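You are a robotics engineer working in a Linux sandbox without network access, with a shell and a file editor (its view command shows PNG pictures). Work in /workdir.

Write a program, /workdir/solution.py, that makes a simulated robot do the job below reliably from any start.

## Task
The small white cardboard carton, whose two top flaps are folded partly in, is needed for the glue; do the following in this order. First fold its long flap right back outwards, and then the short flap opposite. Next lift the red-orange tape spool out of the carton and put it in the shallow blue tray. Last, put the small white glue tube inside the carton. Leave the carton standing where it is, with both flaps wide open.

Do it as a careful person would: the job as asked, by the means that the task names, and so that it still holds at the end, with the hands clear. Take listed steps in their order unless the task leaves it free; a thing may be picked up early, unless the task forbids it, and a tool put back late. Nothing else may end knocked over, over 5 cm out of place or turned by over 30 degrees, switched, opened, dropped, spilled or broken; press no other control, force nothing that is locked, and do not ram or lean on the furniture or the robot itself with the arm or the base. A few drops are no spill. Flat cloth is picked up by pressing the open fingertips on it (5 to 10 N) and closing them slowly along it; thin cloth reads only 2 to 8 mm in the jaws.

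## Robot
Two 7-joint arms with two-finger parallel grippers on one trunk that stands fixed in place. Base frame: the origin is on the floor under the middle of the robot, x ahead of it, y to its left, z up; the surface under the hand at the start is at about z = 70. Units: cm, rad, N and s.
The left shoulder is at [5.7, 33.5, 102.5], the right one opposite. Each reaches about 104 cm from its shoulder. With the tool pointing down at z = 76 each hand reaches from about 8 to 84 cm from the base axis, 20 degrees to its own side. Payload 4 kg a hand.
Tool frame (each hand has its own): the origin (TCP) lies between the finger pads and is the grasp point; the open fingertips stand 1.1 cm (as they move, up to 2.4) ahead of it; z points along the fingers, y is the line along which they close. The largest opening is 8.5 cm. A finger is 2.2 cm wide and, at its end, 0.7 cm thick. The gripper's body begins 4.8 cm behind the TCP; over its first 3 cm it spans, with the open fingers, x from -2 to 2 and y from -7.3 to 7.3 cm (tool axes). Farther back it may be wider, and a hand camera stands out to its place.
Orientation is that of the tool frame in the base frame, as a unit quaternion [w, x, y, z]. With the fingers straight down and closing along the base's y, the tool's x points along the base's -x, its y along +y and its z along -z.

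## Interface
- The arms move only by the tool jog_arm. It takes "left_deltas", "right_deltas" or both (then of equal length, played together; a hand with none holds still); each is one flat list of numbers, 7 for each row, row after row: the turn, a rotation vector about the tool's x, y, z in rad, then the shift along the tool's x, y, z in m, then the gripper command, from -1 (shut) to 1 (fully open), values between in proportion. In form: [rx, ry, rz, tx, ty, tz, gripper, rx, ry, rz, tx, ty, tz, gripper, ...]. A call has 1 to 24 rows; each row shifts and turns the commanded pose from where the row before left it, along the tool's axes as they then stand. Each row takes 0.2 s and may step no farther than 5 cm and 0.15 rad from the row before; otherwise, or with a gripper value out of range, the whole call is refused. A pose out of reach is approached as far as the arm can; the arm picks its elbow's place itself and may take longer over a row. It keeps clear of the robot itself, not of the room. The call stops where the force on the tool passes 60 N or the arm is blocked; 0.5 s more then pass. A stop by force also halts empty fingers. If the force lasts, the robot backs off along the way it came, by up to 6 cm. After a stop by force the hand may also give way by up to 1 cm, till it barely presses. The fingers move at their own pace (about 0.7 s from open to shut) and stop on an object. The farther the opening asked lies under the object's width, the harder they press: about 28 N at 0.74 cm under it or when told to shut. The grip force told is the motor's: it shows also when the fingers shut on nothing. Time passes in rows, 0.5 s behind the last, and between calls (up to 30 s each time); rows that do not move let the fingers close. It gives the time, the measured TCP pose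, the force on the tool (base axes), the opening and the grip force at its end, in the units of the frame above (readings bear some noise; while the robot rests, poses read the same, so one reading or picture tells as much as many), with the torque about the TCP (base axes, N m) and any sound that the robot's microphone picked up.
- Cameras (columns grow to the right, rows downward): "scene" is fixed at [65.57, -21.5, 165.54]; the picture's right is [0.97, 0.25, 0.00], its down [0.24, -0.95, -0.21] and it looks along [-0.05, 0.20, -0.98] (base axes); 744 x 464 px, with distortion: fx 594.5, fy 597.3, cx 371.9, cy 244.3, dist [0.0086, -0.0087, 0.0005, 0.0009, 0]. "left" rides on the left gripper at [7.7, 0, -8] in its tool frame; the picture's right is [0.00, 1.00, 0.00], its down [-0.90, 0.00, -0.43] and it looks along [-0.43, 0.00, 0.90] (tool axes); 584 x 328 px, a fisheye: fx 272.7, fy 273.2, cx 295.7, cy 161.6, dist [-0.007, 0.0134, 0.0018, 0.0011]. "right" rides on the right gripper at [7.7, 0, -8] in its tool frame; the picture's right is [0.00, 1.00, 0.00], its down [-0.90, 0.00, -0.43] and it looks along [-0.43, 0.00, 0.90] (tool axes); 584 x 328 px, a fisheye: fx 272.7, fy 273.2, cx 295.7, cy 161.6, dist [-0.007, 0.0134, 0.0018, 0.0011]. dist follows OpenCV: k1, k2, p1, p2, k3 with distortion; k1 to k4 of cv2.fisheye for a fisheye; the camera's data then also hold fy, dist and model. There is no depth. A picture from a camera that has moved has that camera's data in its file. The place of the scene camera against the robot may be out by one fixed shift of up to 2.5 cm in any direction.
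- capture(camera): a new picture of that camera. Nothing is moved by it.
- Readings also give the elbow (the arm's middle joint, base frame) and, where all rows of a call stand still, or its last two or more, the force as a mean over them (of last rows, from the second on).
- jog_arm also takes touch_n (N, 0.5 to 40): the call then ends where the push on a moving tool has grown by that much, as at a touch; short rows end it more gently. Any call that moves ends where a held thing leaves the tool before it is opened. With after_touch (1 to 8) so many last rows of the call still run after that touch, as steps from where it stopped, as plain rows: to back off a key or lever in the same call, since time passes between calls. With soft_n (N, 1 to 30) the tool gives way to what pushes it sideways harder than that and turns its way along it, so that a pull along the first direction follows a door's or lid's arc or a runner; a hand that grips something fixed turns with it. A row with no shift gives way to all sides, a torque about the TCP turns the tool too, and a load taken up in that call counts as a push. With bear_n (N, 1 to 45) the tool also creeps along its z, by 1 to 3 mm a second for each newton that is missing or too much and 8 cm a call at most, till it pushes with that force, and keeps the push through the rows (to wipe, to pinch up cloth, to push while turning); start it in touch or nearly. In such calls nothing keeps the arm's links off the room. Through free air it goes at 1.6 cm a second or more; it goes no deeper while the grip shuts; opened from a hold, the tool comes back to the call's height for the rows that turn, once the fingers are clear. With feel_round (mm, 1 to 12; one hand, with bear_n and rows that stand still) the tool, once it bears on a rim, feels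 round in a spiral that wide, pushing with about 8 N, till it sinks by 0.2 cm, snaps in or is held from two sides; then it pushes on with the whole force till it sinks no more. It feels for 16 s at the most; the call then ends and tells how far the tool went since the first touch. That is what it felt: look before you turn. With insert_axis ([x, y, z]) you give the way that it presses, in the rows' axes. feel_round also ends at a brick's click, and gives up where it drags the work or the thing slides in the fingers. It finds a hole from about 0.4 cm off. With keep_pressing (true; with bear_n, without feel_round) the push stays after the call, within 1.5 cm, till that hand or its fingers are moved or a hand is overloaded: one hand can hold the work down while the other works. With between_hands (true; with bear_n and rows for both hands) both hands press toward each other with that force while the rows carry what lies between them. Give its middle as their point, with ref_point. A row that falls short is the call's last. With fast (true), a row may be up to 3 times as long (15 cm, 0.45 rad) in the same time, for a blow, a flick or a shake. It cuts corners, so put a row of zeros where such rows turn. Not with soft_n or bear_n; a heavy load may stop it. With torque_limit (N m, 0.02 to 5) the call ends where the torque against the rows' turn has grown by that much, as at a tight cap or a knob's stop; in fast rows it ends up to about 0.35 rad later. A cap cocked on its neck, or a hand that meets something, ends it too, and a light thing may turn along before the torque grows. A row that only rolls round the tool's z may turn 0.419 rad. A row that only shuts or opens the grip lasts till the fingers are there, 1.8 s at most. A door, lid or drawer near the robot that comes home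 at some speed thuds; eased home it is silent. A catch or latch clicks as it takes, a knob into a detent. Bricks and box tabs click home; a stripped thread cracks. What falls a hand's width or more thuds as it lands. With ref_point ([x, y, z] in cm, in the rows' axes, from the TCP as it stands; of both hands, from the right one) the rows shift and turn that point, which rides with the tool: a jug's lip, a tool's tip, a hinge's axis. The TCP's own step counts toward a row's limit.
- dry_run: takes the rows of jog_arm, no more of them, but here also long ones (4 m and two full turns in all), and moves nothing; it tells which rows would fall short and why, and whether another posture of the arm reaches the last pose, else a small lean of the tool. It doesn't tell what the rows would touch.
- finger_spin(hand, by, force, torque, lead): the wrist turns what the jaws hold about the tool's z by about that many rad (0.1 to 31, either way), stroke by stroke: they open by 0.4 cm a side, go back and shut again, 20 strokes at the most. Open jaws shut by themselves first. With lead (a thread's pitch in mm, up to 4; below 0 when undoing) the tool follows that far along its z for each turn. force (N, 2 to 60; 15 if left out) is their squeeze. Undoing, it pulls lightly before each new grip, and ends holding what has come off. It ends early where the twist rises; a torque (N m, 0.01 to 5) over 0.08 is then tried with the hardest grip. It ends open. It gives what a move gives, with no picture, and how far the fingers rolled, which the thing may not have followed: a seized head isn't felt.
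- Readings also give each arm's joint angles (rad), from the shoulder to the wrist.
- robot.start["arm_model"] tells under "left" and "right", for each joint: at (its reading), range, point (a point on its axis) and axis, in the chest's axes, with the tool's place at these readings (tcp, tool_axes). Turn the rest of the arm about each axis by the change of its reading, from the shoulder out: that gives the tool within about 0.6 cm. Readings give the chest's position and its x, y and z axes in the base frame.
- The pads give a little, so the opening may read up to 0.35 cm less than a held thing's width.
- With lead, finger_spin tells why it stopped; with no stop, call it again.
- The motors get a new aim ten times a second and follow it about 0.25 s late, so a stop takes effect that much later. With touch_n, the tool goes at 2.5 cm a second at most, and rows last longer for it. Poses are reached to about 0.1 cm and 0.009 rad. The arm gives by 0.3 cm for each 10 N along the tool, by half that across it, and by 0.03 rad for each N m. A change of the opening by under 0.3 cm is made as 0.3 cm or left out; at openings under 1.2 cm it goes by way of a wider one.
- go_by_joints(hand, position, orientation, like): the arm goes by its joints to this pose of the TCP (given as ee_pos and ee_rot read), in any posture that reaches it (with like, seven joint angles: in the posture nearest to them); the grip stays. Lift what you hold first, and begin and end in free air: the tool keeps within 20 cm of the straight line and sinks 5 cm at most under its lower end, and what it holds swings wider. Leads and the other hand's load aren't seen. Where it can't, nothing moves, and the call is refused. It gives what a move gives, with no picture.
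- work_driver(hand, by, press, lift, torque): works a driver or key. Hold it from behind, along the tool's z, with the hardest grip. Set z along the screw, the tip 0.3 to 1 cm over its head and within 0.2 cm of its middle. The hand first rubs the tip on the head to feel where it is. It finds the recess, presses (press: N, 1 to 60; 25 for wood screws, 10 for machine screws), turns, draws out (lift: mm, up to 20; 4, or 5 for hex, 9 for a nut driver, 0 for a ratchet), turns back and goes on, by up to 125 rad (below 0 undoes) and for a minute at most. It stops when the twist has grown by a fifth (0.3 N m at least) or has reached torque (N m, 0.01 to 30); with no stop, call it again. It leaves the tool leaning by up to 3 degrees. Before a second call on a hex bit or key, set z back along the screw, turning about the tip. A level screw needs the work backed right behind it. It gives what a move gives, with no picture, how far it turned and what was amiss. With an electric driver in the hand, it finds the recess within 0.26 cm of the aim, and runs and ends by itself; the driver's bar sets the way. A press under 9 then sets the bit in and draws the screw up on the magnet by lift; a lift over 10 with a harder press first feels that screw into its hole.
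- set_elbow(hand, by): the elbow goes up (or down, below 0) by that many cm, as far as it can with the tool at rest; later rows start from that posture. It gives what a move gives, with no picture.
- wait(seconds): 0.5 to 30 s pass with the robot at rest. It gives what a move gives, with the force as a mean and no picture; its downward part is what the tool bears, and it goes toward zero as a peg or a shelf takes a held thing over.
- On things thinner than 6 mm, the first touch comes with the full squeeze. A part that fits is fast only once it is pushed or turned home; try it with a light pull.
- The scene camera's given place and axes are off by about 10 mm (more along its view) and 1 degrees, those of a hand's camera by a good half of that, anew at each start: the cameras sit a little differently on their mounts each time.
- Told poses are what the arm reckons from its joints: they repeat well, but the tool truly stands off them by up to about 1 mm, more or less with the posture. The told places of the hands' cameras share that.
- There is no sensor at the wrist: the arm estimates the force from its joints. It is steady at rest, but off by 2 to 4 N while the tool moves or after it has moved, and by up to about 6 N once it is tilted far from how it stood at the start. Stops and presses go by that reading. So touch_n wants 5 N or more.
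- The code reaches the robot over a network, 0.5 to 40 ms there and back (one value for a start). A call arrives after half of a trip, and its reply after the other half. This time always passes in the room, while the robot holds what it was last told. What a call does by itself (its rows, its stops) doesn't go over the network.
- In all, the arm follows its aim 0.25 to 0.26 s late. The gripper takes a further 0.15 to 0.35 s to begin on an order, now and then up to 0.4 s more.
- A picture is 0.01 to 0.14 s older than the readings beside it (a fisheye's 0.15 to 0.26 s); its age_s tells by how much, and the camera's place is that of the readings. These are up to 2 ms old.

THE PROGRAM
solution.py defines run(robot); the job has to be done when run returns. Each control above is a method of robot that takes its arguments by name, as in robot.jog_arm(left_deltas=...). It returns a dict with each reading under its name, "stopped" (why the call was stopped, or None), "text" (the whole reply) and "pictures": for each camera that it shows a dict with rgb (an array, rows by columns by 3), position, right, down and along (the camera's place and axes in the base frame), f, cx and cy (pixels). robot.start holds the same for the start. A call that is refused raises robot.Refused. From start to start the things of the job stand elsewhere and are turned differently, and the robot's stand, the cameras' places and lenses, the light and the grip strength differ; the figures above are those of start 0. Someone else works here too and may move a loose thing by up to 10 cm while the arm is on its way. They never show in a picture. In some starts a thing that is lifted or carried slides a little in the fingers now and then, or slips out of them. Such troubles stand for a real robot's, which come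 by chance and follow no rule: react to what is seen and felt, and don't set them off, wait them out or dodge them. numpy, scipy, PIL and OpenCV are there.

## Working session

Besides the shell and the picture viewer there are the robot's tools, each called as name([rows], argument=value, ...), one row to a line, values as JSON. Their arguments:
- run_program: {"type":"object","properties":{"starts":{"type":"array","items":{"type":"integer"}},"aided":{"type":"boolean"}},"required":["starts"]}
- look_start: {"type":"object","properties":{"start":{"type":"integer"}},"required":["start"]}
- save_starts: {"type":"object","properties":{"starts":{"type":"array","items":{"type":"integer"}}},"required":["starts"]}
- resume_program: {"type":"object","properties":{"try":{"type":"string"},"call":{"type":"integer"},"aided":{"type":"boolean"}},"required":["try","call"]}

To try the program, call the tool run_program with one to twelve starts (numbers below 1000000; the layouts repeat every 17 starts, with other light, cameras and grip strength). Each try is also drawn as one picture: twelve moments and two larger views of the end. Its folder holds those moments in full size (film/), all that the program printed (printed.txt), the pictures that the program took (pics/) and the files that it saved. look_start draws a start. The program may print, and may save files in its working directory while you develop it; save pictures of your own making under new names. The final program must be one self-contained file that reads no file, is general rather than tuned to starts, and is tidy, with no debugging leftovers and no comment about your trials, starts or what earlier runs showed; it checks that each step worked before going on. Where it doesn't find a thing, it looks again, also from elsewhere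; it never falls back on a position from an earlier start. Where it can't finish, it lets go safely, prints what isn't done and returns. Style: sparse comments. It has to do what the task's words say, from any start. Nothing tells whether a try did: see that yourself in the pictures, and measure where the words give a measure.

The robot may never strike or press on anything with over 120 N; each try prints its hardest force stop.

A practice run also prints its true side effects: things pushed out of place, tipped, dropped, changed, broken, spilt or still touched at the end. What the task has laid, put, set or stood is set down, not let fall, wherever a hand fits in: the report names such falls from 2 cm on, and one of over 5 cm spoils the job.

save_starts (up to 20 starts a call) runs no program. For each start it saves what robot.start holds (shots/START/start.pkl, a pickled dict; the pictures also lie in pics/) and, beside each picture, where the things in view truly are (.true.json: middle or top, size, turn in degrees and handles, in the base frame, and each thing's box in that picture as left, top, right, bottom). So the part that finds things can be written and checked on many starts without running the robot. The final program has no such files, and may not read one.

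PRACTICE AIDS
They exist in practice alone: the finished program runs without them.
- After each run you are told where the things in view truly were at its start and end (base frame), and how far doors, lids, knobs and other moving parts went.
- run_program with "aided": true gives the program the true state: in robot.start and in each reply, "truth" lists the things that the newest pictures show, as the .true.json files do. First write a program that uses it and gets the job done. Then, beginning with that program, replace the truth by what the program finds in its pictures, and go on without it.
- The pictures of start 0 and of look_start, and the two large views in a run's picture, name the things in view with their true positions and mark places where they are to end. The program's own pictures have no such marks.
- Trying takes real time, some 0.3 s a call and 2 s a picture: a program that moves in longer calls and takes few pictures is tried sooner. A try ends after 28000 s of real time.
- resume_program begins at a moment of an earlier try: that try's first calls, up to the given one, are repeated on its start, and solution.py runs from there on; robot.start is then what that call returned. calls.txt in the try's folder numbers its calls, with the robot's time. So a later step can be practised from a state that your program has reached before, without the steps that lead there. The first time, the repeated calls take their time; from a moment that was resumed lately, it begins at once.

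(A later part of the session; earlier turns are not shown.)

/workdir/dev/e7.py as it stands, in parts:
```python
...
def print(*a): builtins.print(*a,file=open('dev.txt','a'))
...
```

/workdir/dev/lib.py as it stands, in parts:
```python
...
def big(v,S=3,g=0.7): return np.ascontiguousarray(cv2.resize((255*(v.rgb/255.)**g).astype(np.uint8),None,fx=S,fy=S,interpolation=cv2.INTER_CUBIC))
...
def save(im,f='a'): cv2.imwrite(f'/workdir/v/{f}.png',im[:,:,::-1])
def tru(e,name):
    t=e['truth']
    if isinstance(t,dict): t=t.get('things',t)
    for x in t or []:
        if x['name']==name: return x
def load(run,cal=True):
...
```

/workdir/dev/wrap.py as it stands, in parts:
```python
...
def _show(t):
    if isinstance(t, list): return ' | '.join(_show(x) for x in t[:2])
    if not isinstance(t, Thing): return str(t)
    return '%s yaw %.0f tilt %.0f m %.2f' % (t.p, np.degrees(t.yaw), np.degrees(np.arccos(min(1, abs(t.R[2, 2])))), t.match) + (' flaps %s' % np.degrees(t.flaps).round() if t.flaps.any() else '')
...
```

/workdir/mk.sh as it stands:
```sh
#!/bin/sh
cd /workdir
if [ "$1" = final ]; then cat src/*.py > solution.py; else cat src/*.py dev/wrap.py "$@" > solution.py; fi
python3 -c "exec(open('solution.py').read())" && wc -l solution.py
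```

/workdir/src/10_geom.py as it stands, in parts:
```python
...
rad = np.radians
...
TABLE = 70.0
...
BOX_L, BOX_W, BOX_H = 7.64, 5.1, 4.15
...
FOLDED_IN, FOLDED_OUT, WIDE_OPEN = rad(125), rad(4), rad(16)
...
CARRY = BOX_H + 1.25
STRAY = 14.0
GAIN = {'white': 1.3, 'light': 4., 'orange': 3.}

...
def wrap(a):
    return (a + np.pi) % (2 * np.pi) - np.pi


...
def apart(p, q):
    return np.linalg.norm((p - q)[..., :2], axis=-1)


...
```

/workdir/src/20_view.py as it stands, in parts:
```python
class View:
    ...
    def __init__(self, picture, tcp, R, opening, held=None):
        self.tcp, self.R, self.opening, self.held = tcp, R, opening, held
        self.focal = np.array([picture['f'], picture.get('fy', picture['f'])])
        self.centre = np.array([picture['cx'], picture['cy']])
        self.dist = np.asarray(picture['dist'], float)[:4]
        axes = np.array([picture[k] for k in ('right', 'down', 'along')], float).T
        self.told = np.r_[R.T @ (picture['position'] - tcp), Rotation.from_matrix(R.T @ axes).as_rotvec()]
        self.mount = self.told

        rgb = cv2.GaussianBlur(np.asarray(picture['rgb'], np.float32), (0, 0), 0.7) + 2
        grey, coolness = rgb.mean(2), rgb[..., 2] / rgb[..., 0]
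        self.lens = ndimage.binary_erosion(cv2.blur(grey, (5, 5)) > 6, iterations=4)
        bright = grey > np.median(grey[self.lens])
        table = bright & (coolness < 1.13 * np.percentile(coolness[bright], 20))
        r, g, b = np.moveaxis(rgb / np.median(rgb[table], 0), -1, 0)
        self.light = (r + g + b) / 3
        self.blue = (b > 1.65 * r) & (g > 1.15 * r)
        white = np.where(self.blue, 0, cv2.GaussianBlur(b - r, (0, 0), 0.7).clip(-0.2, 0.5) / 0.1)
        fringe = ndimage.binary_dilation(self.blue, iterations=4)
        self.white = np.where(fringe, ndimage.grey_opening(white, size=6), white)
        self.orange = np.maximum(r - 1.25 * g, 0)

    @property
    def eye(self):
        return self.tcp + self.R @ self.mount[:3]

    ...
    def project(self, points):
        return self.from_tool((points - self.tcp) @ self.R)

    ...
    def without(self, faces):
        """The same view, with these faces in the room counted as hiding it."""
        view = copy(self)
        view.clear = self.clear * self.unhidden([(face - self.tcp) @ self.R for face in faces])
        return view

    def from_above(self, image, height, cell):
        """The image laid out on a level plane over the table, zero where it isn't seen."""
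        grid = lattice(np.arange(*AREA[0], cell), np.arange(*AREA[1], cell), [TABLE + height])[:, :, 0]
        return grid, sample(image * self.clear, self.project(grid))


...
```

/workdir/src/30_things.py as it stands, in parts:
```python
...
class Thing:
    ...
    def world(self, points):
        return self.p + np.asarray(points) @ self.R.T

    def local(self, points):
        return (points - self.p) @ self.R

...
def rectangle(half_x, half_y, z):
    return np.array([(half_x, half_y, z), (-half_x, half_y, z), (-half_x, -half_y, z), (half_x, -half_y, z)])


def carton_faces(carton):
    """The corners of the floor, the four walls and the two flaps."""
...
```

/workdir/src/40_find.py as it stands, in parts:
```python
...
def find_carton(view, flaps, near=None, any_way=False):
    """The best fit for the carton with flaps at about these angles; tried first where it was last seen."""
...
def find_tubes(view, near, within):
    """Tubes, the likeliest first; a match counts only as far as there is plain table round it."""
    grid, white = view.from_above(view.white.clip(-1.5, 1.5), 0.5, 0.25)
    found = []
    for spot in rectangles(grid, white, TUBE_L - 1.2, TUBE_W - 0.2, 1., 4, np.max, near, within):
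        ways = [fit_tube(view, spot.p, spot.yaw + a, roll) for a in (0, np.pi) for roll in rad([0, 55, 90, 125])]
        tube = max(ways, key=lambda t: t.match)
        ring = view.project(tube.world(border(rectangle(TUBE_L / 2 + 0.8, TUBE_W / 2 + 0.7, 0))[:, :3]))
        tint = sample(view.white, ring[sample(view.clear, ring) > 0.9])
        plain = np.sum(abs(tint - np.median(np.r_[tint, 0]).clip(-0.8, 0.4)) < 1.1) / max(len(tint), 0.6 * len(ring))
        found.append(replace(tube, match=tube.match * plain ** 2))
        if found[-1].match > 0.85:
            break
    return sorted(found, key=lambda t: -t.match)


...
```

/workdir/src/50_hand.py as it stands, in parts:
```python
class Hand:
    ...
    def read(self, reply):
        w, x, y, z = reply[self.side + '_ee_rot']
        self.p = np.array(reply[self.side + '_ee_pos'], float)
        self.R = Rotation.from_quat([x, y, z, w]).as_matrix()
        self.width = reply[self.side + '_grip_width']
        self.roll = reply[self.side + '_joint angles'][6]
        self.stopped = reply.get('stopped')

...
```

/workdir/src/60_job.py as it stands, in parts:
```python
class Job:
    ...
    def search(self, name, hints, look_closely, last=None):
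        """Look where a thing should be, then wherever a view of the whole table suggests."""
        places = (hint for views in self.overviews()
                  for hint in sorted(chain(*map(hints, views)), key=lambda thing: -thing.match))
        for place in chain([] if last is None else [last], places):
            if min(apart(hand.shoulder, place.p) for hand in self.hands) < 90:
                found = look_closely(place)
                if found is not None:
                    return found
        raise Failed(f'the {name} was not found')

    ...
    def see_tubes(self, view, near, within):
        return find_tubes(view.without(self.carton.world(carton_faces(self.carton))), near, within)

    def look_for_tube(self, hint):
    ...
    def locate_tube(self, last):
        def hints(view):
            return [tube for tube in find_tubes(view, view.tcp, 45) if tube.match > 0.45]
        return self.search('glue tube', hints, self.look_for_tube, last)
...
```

View /workdir/v/a.png

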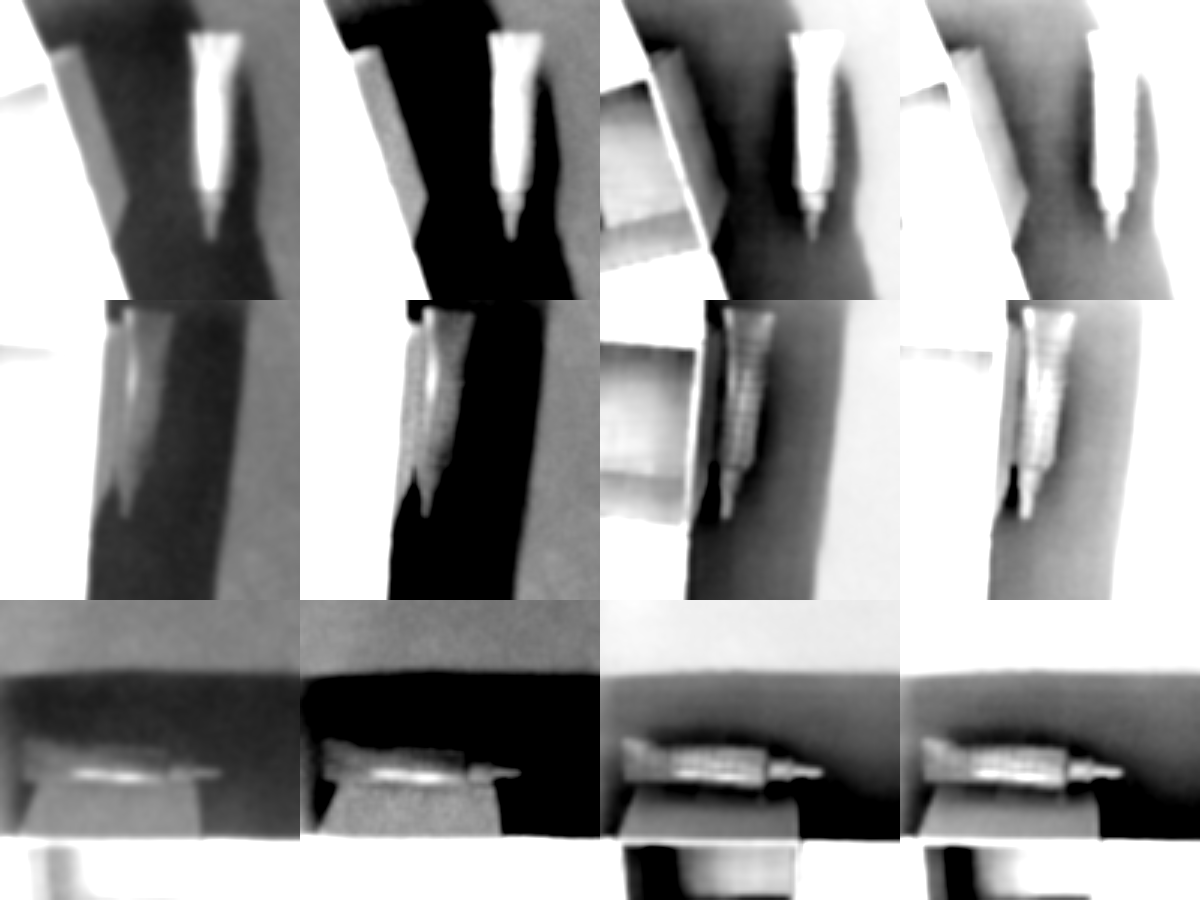

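```bash
cd /workdir && python3 - <<'E'
def sub(p,a,b):
    s=open(p).read(); assert s.count(a)==1,(p,a); open(p,'w').write(s.replace(a,b))
sub('src/20_view.py',"""        self.orange = np.maximum(r - 1.25 * g, 0)
""","""        self.orange = np.maximum(r - 1.25 * g, 0)
        self.pale = np.log(b)
""")
sub('src/20_view.py',"""    def from_above(self""","""    def in_shade(self):
        \"\"\"The same view, with narrow bright things counted as white: in shade they lose their tint.\"\"\"
        view = copy(self)
        view.white = 5 * ndimage.white_tophat(self.pale, size=int(2.2 * self.focal[0] / (self.eye[2] - TABLE)))
        return view

    def from_above(self""")
E
cat > dev/ev_shade.py <<'E'
exec(open('/workdir/dev/lib.py').read())
import sys
for run in sys.argv[1:]:
    C=load(run); carton=None
    for v in C:
        if 'tube' not in v.tag: continue
        if carton is None or 'look_at_carton' in v.tag:
            c=find_carton(v,rad([2.,2.]),any_way=True)
            if c.match>0.7: carton=c
        if carton is None or apart(v.tcp,carton.p)>20: continue
        c=find_carton(v,carton.flaps,carton); c=c if c.match>.75 else carton
        F=c.world(carton_faces(c)); top=np.array([F[5],F[6],c.world(rectangle(BOX_L/2,BOX_W/2,BOX_H))])
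        t=tru(v.e,'white glue tube') if v.e['truth'] else None
        out=[]
        for vv in (v.without(F),v.without(F).in_shade(),v.without(top).in_shade()):
            b=find_tubes(vv,v.tcp,16)[0]; out.append('%5.1f %5.1f %4.0f %.2f'%(*b.p[:2],np.degrees(b.yaw),b.match))
        print(run[-6:],v.k,v.tag[-9:],'%3.0f'%(v.tcp[2]-70),' | '.join(out),t and (np.round(t['centre'],1),t.get('yaw')))
        if v.k>22: break
E
python3 dev/ev_shade.py 027_start126; ls runs | tr '\n' ' '
```

```text
art126 10 _for_tube  17  66.1   6.0   73 0.86 |  66.1   6.1   75 0.96 |  66.1   6.1   75 0.96 None
art126 11 pick_tube  11  66.1   6.1   74 0.84 |  66.1   6.2   74 0.90 |  66.1   6.2   74 0.90 None
art126 12 at_carton  15  71.8  -6.4  -88 0.35 |  71.1  -7.4   99 0.44 |  71.1  -7.4   99 0.44 None
art126 13 _for_tube  17  74.8  18.4  -13 0.20 |  68.6   5.0   89 0.97 |  68.5   5.0   88 0.82 None
art126 14 _for_tube  17  64.1 -10.1  -23 0.30 |  68.4   5.1   88 0.90 |  68.4   5.0   89 0.83 None
art126 15 _for_tube  23  64.6  -9.7  -30 0.41 |  58.2  -6.9   98 0.67 |  58.2  -6.9   98 0.67 None
art126 16 at_carton  15  72.4  -6.3  112 0.36 |  66.2  17.2  -98 0.52 |  66.2  17.2  -98 0.52 None
art126 17 _for_tube  17  74.3  18.8  -22 0.19 |  68.5   5.0   87 1.00 |  68.5   5.0   88 0.89 None
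art126 18 _for_tube  17  64.2 -10.1  -23 0.28 |  68.5   5.0   90 0.96 |  68.5   5.0   89 0.86 None
art126 19 _for_tube  23  64.5  -9.7  -30 0.37 |  58.2  -6.8   98 0.66 |  58.2  -6.8   98 0.66 None
art126 20 _for_tube  17  76.7  18.6  -20 0.16 |  68.6   5.0   90 1.00 |  68.5   4.9   89 0.87 None
art126 21 _for_tube  17  64.4  -9.8  -31 0.23 |  68.5   5.0   91 0.89 |  68.5   5.0   90 0.92 None
art126 22 _for_tube  23  72.0  -5.4  -90 0.37 |  58.1  -6.8   96 0.68 |  58.1  -6.8   96 0.68 None
art126 26 overviews  28  44.0  -5.5 -165 0.28 |  44.9   4.9  -34 0.54 |  68.6   5.0  -98 0.64 None
002_start11 003_start11 004_start9 005_start9 006_start13 007_start9 010_start1 010_start7 011_start0 011_start10 011_start12 011_start15 011_start2 011_start3 011_start30 011_start5 012_start102 012_start103 012_start109 013_start104 013_start105 013_start106 013_start107 013_start108 013_start110 013_start111 013_start112 013_start113 013_start114 013_start115 013_start116 014_start110 014_start113 014_start115 015_start34 015_start35 015_start36 015_start42 016_start34 016_start35 016_start42 017_start37 017_start38 017_start40 017_start47 018_start37 018_start38 018_start40 019_start37 019_start38 019_start40 020_start37 021_start38 022_start37 023_start37 024_start38 025_start38 026_start37 027_start117 027_start118 027_start119 027_start120 027_start121 027_start122 027_start123 027_start124 027_start125 027_start126 027_start127 027_start128 
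```

```bash
cd /workdir && sed -i 's/self.pale = np.log(b)/self.pale = np.log(np.minimum(r, b))/' src/20_view.py && cat > dev/ev_shade.py <<'E'
exec(open('/workdir/dev/lib.py').read())
import sys
for run in sys.argv[1:]:
    C=load(run); carton=None
    for v in C[::-1]:
        if 'look_at_carton' in v.tag:
            c=find_carton(v,rad([2.,2.]),any_way=True)
            if c.match>0.8 and c.flaps.max()<.5: carton=c; break
    if carton is None: continue
    n=0
    for v in C:
        if not ('for_tube' in v.tag or 'pick_tube' in v.tag) or apart(v.tcp,carton.p)>30: continue
        c=find_carton(v,carton.flaps,carton); c=c if c.match>.75 else carton
        F=c.world(carton_faces(c))
        t=tru(v.e,'white glue tube') if v.e['truth'] else None
        a=find_tubes(v.without(F),v.tcp,16)[0]; b=find_tubes(v.without(F).in_shade(),v.tcp,16)[0]
        print(run[1:3]+run[9:],v.k,v.tag[-6:],'%.2f %.2f'%(a.match,b.match),'d %.1f %.0f'%(apart(a.p,b.p),np.degrees(wrap(a.yaw-b.yaw))),'loc',c.local(b.p)[:2].round(1),t and '%.1f'%apart(np.array(t['centre']),b.p),flush=True)
        n+=1
        if n>7: break
E
(python3 dev/ev_shade.py 027_start126 027_start117 027_start120 027_start125 027_start127 027_start124 013_start110 013_start115 014_start110 014_start115 > /tmp/a.txt &  python3 dev/ev_shade.py 019_start37 019_start38 019_start40 020_start37 021_start38 018_start40 017_start47 010_start7 > /tmp/b.txt; wait); cat /tmp/a.txt /tmp/b.txt
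```

```text
27126 10 r_tube 0.86 0.96 d 0.0 -1 loc [-6.9  1.2] None
27126 11 k_tube 0.84 0.88 d 0.0 -0 loc [-6.9  1.3] None
27126 13 r_tube 0.20 0.97 d 14.7 -102 loc [-4.5  0.1] None
27126 14 r_tube 0.30 0.87 d 15.8 -111 loc [-4.5  0.2] None
27126 15 r_tube 0.41 0.49 d 27.1 156 loc [-5.8 12.3] None
27126 17 r_tube 0.19 1.00 d 14.9 -110 loc [-4.5  0.1] None
27126 18 r_tube 0.28 0.96 d 15.7 -114 loc [-4.5  0.1] None
27126 19 r_tube 0.37 0.49 d 27.1 -36 loc [-4.4 12.2] None
27117 11 r_tube 0.98 0.85 d 0.0 -1 loc [-14.2  20.5] None
27117 12 k_tube 1.00 0.90 d 0.1 -1 loc [-14.3  20.5] None
27120 11 r_tube 1.00 0.93 d 0.1 1 loc [-9.2 15.5] None
27120 12 k_tube 1.00 1.00 d 0.0 0 loc [-9.3 15.5] None
27125 11 r_tube 1.00 0.79 d 11.4 -2 loc [-24.2  12.4] None
27125 12 k_tube 0.89 0.68 d 0.1 1 loc [-14.   17.4] None
27127 11 r_tube 1.00 0.86 d 0.1 -1 loc [-16.   22.7] None
27127 12 k_tube 1.00 0.84 d 0.1 -1 loc [-16.1  22.7] None
27127 13 r_tube 1.00 0.95 d 0.1 -4 loc [-16.9  30.4] None
27124 13 r_tube 1.00 0.73 d 0.1 -2 loc [-9.6 11.8] None
27124 14 r_tube 0.93 0.73 d 0.1 -2 loc [-9.6 11.8] None
27124 15 k_tube 0.98 0.63 d 0.1 -1 loc [-9.5 11.7] None
13110 12 k_tube 0.98 0.89 d 0.0 0 loc [-15.9  22.7] None
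13115 13 k_tube 0.96 0.69 d 0.0 1 loc [-8.5 17.3] None
13115 15 k_tube 0.92 0.79 d 0.1 1 loc [ 0.  20.7] None
14110 12 k_tube 1.00 0.89 d 0.1 -0 loc [-16.   22.8] None
14115 13 k_tube 0.96 0.69 d 0.0 1 loc [-8.6 17.1] None
1937 14 r_tube 0.83 0.78 d 0.1 -2 loc [ 0.1 27.2] 0.1
1937 15 k_tube 0.83 0.71 d 0.0 1 loc [ 0.1 27.3] 0.0
1937 17 r_tube 0.95 0.71 d 15.4 -33 loc [  1.9 -12.6] 15.4
1937 18 k_tube 0.98 0.88 d 0.1 -0 loc [-8.8 -1.4] 0.2
1937 19 r_tube 1.00 0.88 d 0.0 -1 loc [-6.  -6.5] 0.1
1937 20 k_tube 1.00 0.90 d 0.1 -1 loc [-6.  -6.6] 0.1
1937 22 r_tube 0.11 0.66 d 25.3 105 loc [ -4.6 -13.6] 13.7
1937 23 r_tube 0.86 0.95 d 0.1 -0 loc [-5.3  0. ] 0.2
1938 14 r_tube 1.00 0.92 d 0.1 -2 loc [-7.6  1. ] 0.1
1938 15 k_tube 0.92 0.89 d 0.0 -2 loc [-7.7  0.9] 0.1
1938 17 r_tube 0.93 0.81 d 0.1 3 loc [-8.2  0.7] 0.1
1938 18 k_tube 1.00 0.81 d 0.0 1 loc [-8.3  0.7] 0.1
1938 20 r_tube 0.28 0.81 d 26.6 178 loc [-16.   -7.4] 15.8
1938 21 r_tube 0.35 0.58 d 10.6 -125 loc [-14.   -8.1] 14.6
1938 22 r_tube 0.34 0.53 d 5.3 -168 loc [-2.8 12.2] 11.7
1938 23 r_tube 0.19 0.74 d 4.7 13 loc [-13.7  -7.7] 15.2
1940 14 r_tube 0.89 0.71 d 0.1 2 loc [-14.3  17.5] 0.1
1940 15 k_tube 0.96 0.69 d 0.1 2 loc [-14.1  17.3] 0.2
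1940 17 r_tube 0.14 0.49 d 7.9 -9 loc [-5.8 12.2] 13.4
1940 18 r_tube 0.74 0.89 d 0.0 0 loc [-5.1 -1. ] 0.1
1940 19 r_tube 0.88 0.69 d 0.0 -2 loc [-6.4 -0.9] 0.2
1940 20 k_tube 0.72 0.80 d 0.1 1 loc [-6.5 -0.8] 0.2
1940 22 r_tube 0.80 0.77 d 0.1 -1 loc [-6.9  2.5] 0.2
1940 23 k_tube 0.75 0.84 d 0.3 178 loc [-7.1  2.6] 0.3
1747 17 k_tube 0.98 0.71 d 0.0 0 loc [-8.7 17. ] 0.1
1747 21 k_tube 0.93 0.81 d 0.0 -0 loc [-8.  -2.9] 0.1
1747 24 k_tube 0.97 0.81 d 14.5 179 loc [-7.  11.6] 14.5
1747 27 k_tube 0.96 0.79 d 0.0 -0 loc [-9.  -0.7] 0.1
```

```bash
cd /workdir && python3 - <<'E'
def sub(p,a,b):
    s=open(p).read(); assert s.count(a)==1,(p,a); open(p,'w').write(s.replace(a,b))
sub('src/20_view.py',"""        view = copy(self)
        view.white = 5 * ndimage.white_tophat(self.pale, size=int(2.2 * self.focal[0] / (self.eye[2] - TABLE)))
""","""        view, size = copy(self), int(2.2 * self.focal[0] / (self.eye[2] - TABLE))
        view.white = np.maximum(5 * ndimage.white_tophat(self.pale, size) - 0.45, 0)
""")
E
sed -i 's/b=find_tubes(v.without(F).in_shade(),v.tcp,16)/b=find_tubes(v.without(F).in_shade(),c.p,10)/; s/apart(v.tcp,carton.p)>30/apart(v.tcp,carton.p)>20/' dev/ev_shade.py
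(python3 dev/ev_shade.py 027_start126  027_start120 027_start124 013_start110 013_start115 014_start110 014_start115 > /tmp/a.txt &  python3 dev/ev_shade.py 019_start37 019_start38 019_start40 020_start37 021_start38 018_start40 017_start47 010_start7 > /tmp/b.txt; wait); cat /tmp/a.txt /tmp/b.txt
```

```text
27126 10 r_tube 0.86 0.91 d 0.0 -0 loc [-7.   1.2] None
27126 11 k_tube 0.84 0.90 d 0.0 -0 loc [-6.9  1.3] None
27126 13 r_tube 0.20 0.97 d 14.7 -103 loc [-4.4  0.1] None
27126 14 r_tube 0.30 0.86 d 15.8 -114 loc [-4.4  0.2] None
27126 15 r_tube 0.41 0.12 d 6.6 30 loc [ -3.1 -10.7] None
27126 17 r_tube 0.19 1.00 d 14.9 -112 loc [-4.5  0.1] None
27126 18 r_tube 0.28 0.89 d 15.7 -114 loc [-4.4  0.1] None
27126 19 r_tube 0.37 0.13 d 15.5 70 loc [-4.4  0.3] None
27120 11 r_tube 1.00 0.01 d 14.9 16 loc [3. 7.] None
27120 12 k_tube 1.00 0.17 d 11.0 -89 loc [ 0.9 11.4] None
27124 13 r_tube 1.00 0.33 d 4.7 -154 loc [-5.2 10.1] None
27124 14 r_tube 0.93 0.31 d 4.9 -154 loc [-5.  10.1] None
27124 15 k_tube 0.98 0.03 d 10.1 -83 loc [-0.5  7.1] None
13115 13 k_tube 0.96 0.16 d 10.6 -148 loc [-1.   9.7] None
14115 13 k_tube 0.96 0.17 d 10.6 27 loc [-1.   9.6] None
1937 17 r_tube 0.95 0.60 d 0.2 5 loc [-8.7 -1.2] 0.1
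1937 18 k_tube 0.98 0.74 d 0.1 -1 loc [-8.8 -1.5] 0.2
1937 19 r_tube 1.00 0.69 d 0.1 2 loc [-5.9 -6.4] 0.1
1937 20 k_tube 1.00 0.88 d 0.1 -1 loc [-6.  -6.6] 0.1
1937 22 r_tube 0.11 0.23 d 20.1 18 loc [  2.9 -10. ] 12.9
1937 23 r_tube 0.86 0.93 d 0.0 -1 loc [-5.2 -0. ] 0.2
1937 24 r_tube 0.80 0.85 d 0.3 -177 loc [-7.1 -0.1] 0.3
1937 25 k_tube 0.82 0.76 d 0.1 0 loc [-6.9 -0.3] 0.1
1938 14 r_tube 1.00 0.82 d 0.1 -3 loc [-7.5  1. ] 0.1
1938 15 k_tube 0.92 0.89 d 0.1 -2 loc [-7.6  0.9] 0.1
1938 17 r_tube 0.93 0.68 d 0.3 -173 loc [-8.3  0.5] 0.2
1938 18 k_tube 1.00 0.76 d 0.0 0 loc [-8.3  0.7] 0.1
1938 20 r_tube 0.28 0.40 d 21.0 -135 loc [-7.2 -6.8] 8.7
1938 21 r_tube 0.35 0.41 d 4.8 55 loc [-8.1 -7. ] 9.5
1938 22 r_tube 0.34 0.18 d 15.2 13 loc [-8.2  1.5] 5.8
1938 23 r_tube 0.19 0.52 d 12.3 9 loc [-6.1 -7.4] 9.6
1940 17 r_tube 0.14 0.44 d 17.9 65 loc [-5.  -4.7] 3.5
1940 18 r_tube 0.74 0.82 d 0.1 1 loc [-5.1 -1. ] 0.2
1940 19 r_tube 0.88 0.55 d 0.2 -2 loc [-6.4 -1.1] 0.1
1940 20 k_tube 0.72 0.74 d 0.1 1 loc [-6.5 -0.8] 0.2
1940 22 r_tube 0.80 0.60 d 0.1 -5 loc [-6.8  2.6] 0.3
1940 23 k_tube 0.75 0.80 d 0.0 -2 loc [-7.1  2.4] 0.1
1747 17 k_tube 0.98 0.17 d 10.6 24 loc [-1.1  9.5] 10.7
1747 21 k_tube 0.93 0.62 d 0.0 2 loc [-8.  -2.9] 0.1
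1747 24 k_tube 0.97 0.61 d 0.3 -4 loc [-8.2 -3.1] 0.2
1747 27 k_tube 0.96 0.77 d 0.1 0 loc [-9.  -0.6] 0.0
```

```bash
cd /workdir && python3 - <<'E'
def sub(p,a,b):
    s=open(p).read(); assert s.count(a)==1,(p,a); open(p,'w').write(s.replace(a,b))
sub('src/60_job.py',"""        return find_tubes(view.without(self.carton.world(carton_faces(self.carton))), near, within)
""","""        \"\"\"Tubes, the likeliest first.\"\"\"
        view = view.without(self.carton.world(carton_faces(self.carton)))
        tubes = find_tubes(view, near, within)
        if max(tube.match for tube in tubes) < 0.8 and apart(near, self.carton.p) < within + SHADE:
            tubes += find_tubes(view.in_shade(), self.carton.p, SHADE)
        return sorted(tubes, key=lambda tube: -tube.match)
""")
sub('src/60_job.py',"""for tube in find_tubes(view, view.tcp, 45) if""","""for tube in self.see_tubes(view, view.tcp, 45) if""")
sub('src/10_geom.py',"STRAY = 14.0\n","STRAY, SHADE = 14.0, 10.0\n")
sub('src/40_find.py',"""    return sorted(found, key=lambda t: -t.match)
""","""    return found
""")
sub('src/40_find.py','''"""Tubes, the likeliest first; a match counts only as far as there is plain table round it."""''','''"""What may be the tube; a match counts only as far as there is plain table round it."""''')
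sub('dev/wrap.py',"return ' | '.join(_show(x) for x in t[:2])","return ' | '.join(_show(x) for x in sorted(t, key=lambda x: -x.match)[:2])")
E
./mk.sh; cat > dev/ev_hint.py <<'E'
exec(open('/workdir/dev/lib.py').read())
import sys
for run in sys.argv[1:]:
    C=load(run)
    c=find_carton(C[2],np.array([FOLDED_IN]*2),any_way=True)
    j=Job.__new__(Job); j.carton=replace(c,flaps=rad([2.,2.]))
    ts=sorted([t for v in C[:2] for t in j.see_tubes(v,v.tcp,45)],key=lambda t:-t.match)[:3]
    print(run,'%.2f'%c.match,' | '.join('%s %.2f'%(t.p[:2].round(1),t.match) for t in ts),flush=True)
E
python3 dev/ev_hint.py 027_start126 010_start7 012_start109 027_start120 027_start125 027_start117
```

```text
1267 solution.py
027_start126 0.96 [66.1  6.4] 0.82 | [67.1  0. ] 0.65 | [67.5  8. ] 0.50
010_start7 0.89 [66.3  5.9] 0.74 | [67.  -0.1] 0.72 | [ 71.9 -57.1] 0.62
012_start109 0.89 [67.1  0.3] 0.72 | [66.3  6.1] 0.69 | [78.5 10.3] 0.68
027_start120 0.90 [68.6 20.7] 0.98 | [68.7 20.6] 0.95
027_start125 1.00 [59.1 12.3] 0.98 | [58.9 12.1] 0.93 | [82.4 40.1] 0.23
027_start117 0.99 [58.9 15.5] 1.00 | [59.1 15.5] 0.97 | [84.4 41.6] 0.20
```

```bash
cd /workdir && sed -i 's/self.pale = np.log(np.minimum(r, b))/self.pale = np.where(fringe, 0, np.log(np.minimum(r, b)))/' src/20_view.py && (python3 dev/ev_hint.py 027_start126 010_start7 012_start109 027_start119 027_start123 > /tmp/a.txt & python3 dev/ev_shade.py 027_start126 019_start38 > /tmp/b.txt; wait); cat /tmp/a.txt /tmp/b.txt; ./mk.sh
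```

```text
027_start126 0.96 [66.1  6.4] 0.82 | [67.1  0. ] 0.65 | [67.5  8. ] 0.50
010_start7 0.89 [66.3  5.9] 0.74 | [67.  -0.1] 0.72 | [ 71.9 -57.1] 0.62
012_start109 0.89 [67.1  0.3] 0.72 | [66.3  6.1] 0.69 | [78.5 10.3] 0.68
027_start119 0.99 [66.5 31.5] 1.00 | [ 71.7 -67. ] 0.61 | [ 66.1 -65.1] 0.60
027_start123 0.98 [58.1 40.8] 1.00 | [ 70.2 -59.9] 0.61 | [ 65.3 -59.9] 0.55
27126 10 r_tube 0.86 0.91 d 0.0 -0 loc [-7.   1.2] None
27126 11 k_tube 0.84 0.90 d 0.0 -0 loc [-6.9  1.3] None
27126 13 r_tube 0.09 0.97 d 8.4 90 loc [-4.4  0.1] None
27126 14 r_tube 0.13 0.86 d 5.2 -3 loc [-4.4  0.2] None
27126 15 r_tube 0.41 0.36 d 10.6 70 loc [-0.6 -7.7] None
27126 17 r_tube 0.02 1.00 d 10.7 75 loc [-4.5  0.1] None
27126 18 r_tube 0.11 0.89 d 5.1 1 loc [-4.4  0.1] None
27126 19 r_tube 0.21 0.03 d 17.9 0 loc [-2.9 -5.4] None
1938 14 r_tube 1.00 0.82 d 0.1 -3 loc [-7.5  1. ] 0.1
1938 15 k_tube 0.92 0.89 d 0.1 -2 loc [-7.6  0.9] 0.1
1938 17 r_tube 0.93 0.68 d 0.3 -173 loc [-8.3  0.5] 0.2
1938 18 k_tube 1.00 0.76 d 0.0 0 loc [-8.3  0.7] 0.1
1938 20 r_tube 0.04 0.44 d 17.8 155 loc [-5.5 -6.9] 8.0
1938 21 r_tube 0.17 0.14 d 9.6 80 loc [-4.2 -6.6] 7.4
1938 22 r_tube 0.22 0.42 d 12.9 -88 loc [-5.3 -7.2] 8.2
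1938 23 r_tube 0.03 0.42 d 16.2 154 loc [-5.4 -6.8] 8.7
1267 solution.py
```

```bash
cd /workdir && cat > /tmp/t.py <<'E'
exec(open('/workdir/dev/lib.py').read())
rows=[]
for run in ('012_start109','010_start7'):
    C=load(run); t=[]
    for v in C[:2]:
        u=v.project(np.array([68,3,70.5])).astype(int)
        for im in (big(v,1), np.dstack([(v.in_shade().white*120).clip(0,255).astype(np.uint8)]*3)):
            t.append(cv2.resize(np.pad(im,((100,100),(100,100),(0,0)))[u[1]+50:u[1]+150,u[0]+50:u[0]+150],None,fx=2.6,fy=2.6))
    rows.append(np.hstack(t))
save(np.vstack(rows))
E
python3 /tmp/t.py
```

```text
(no output)
```

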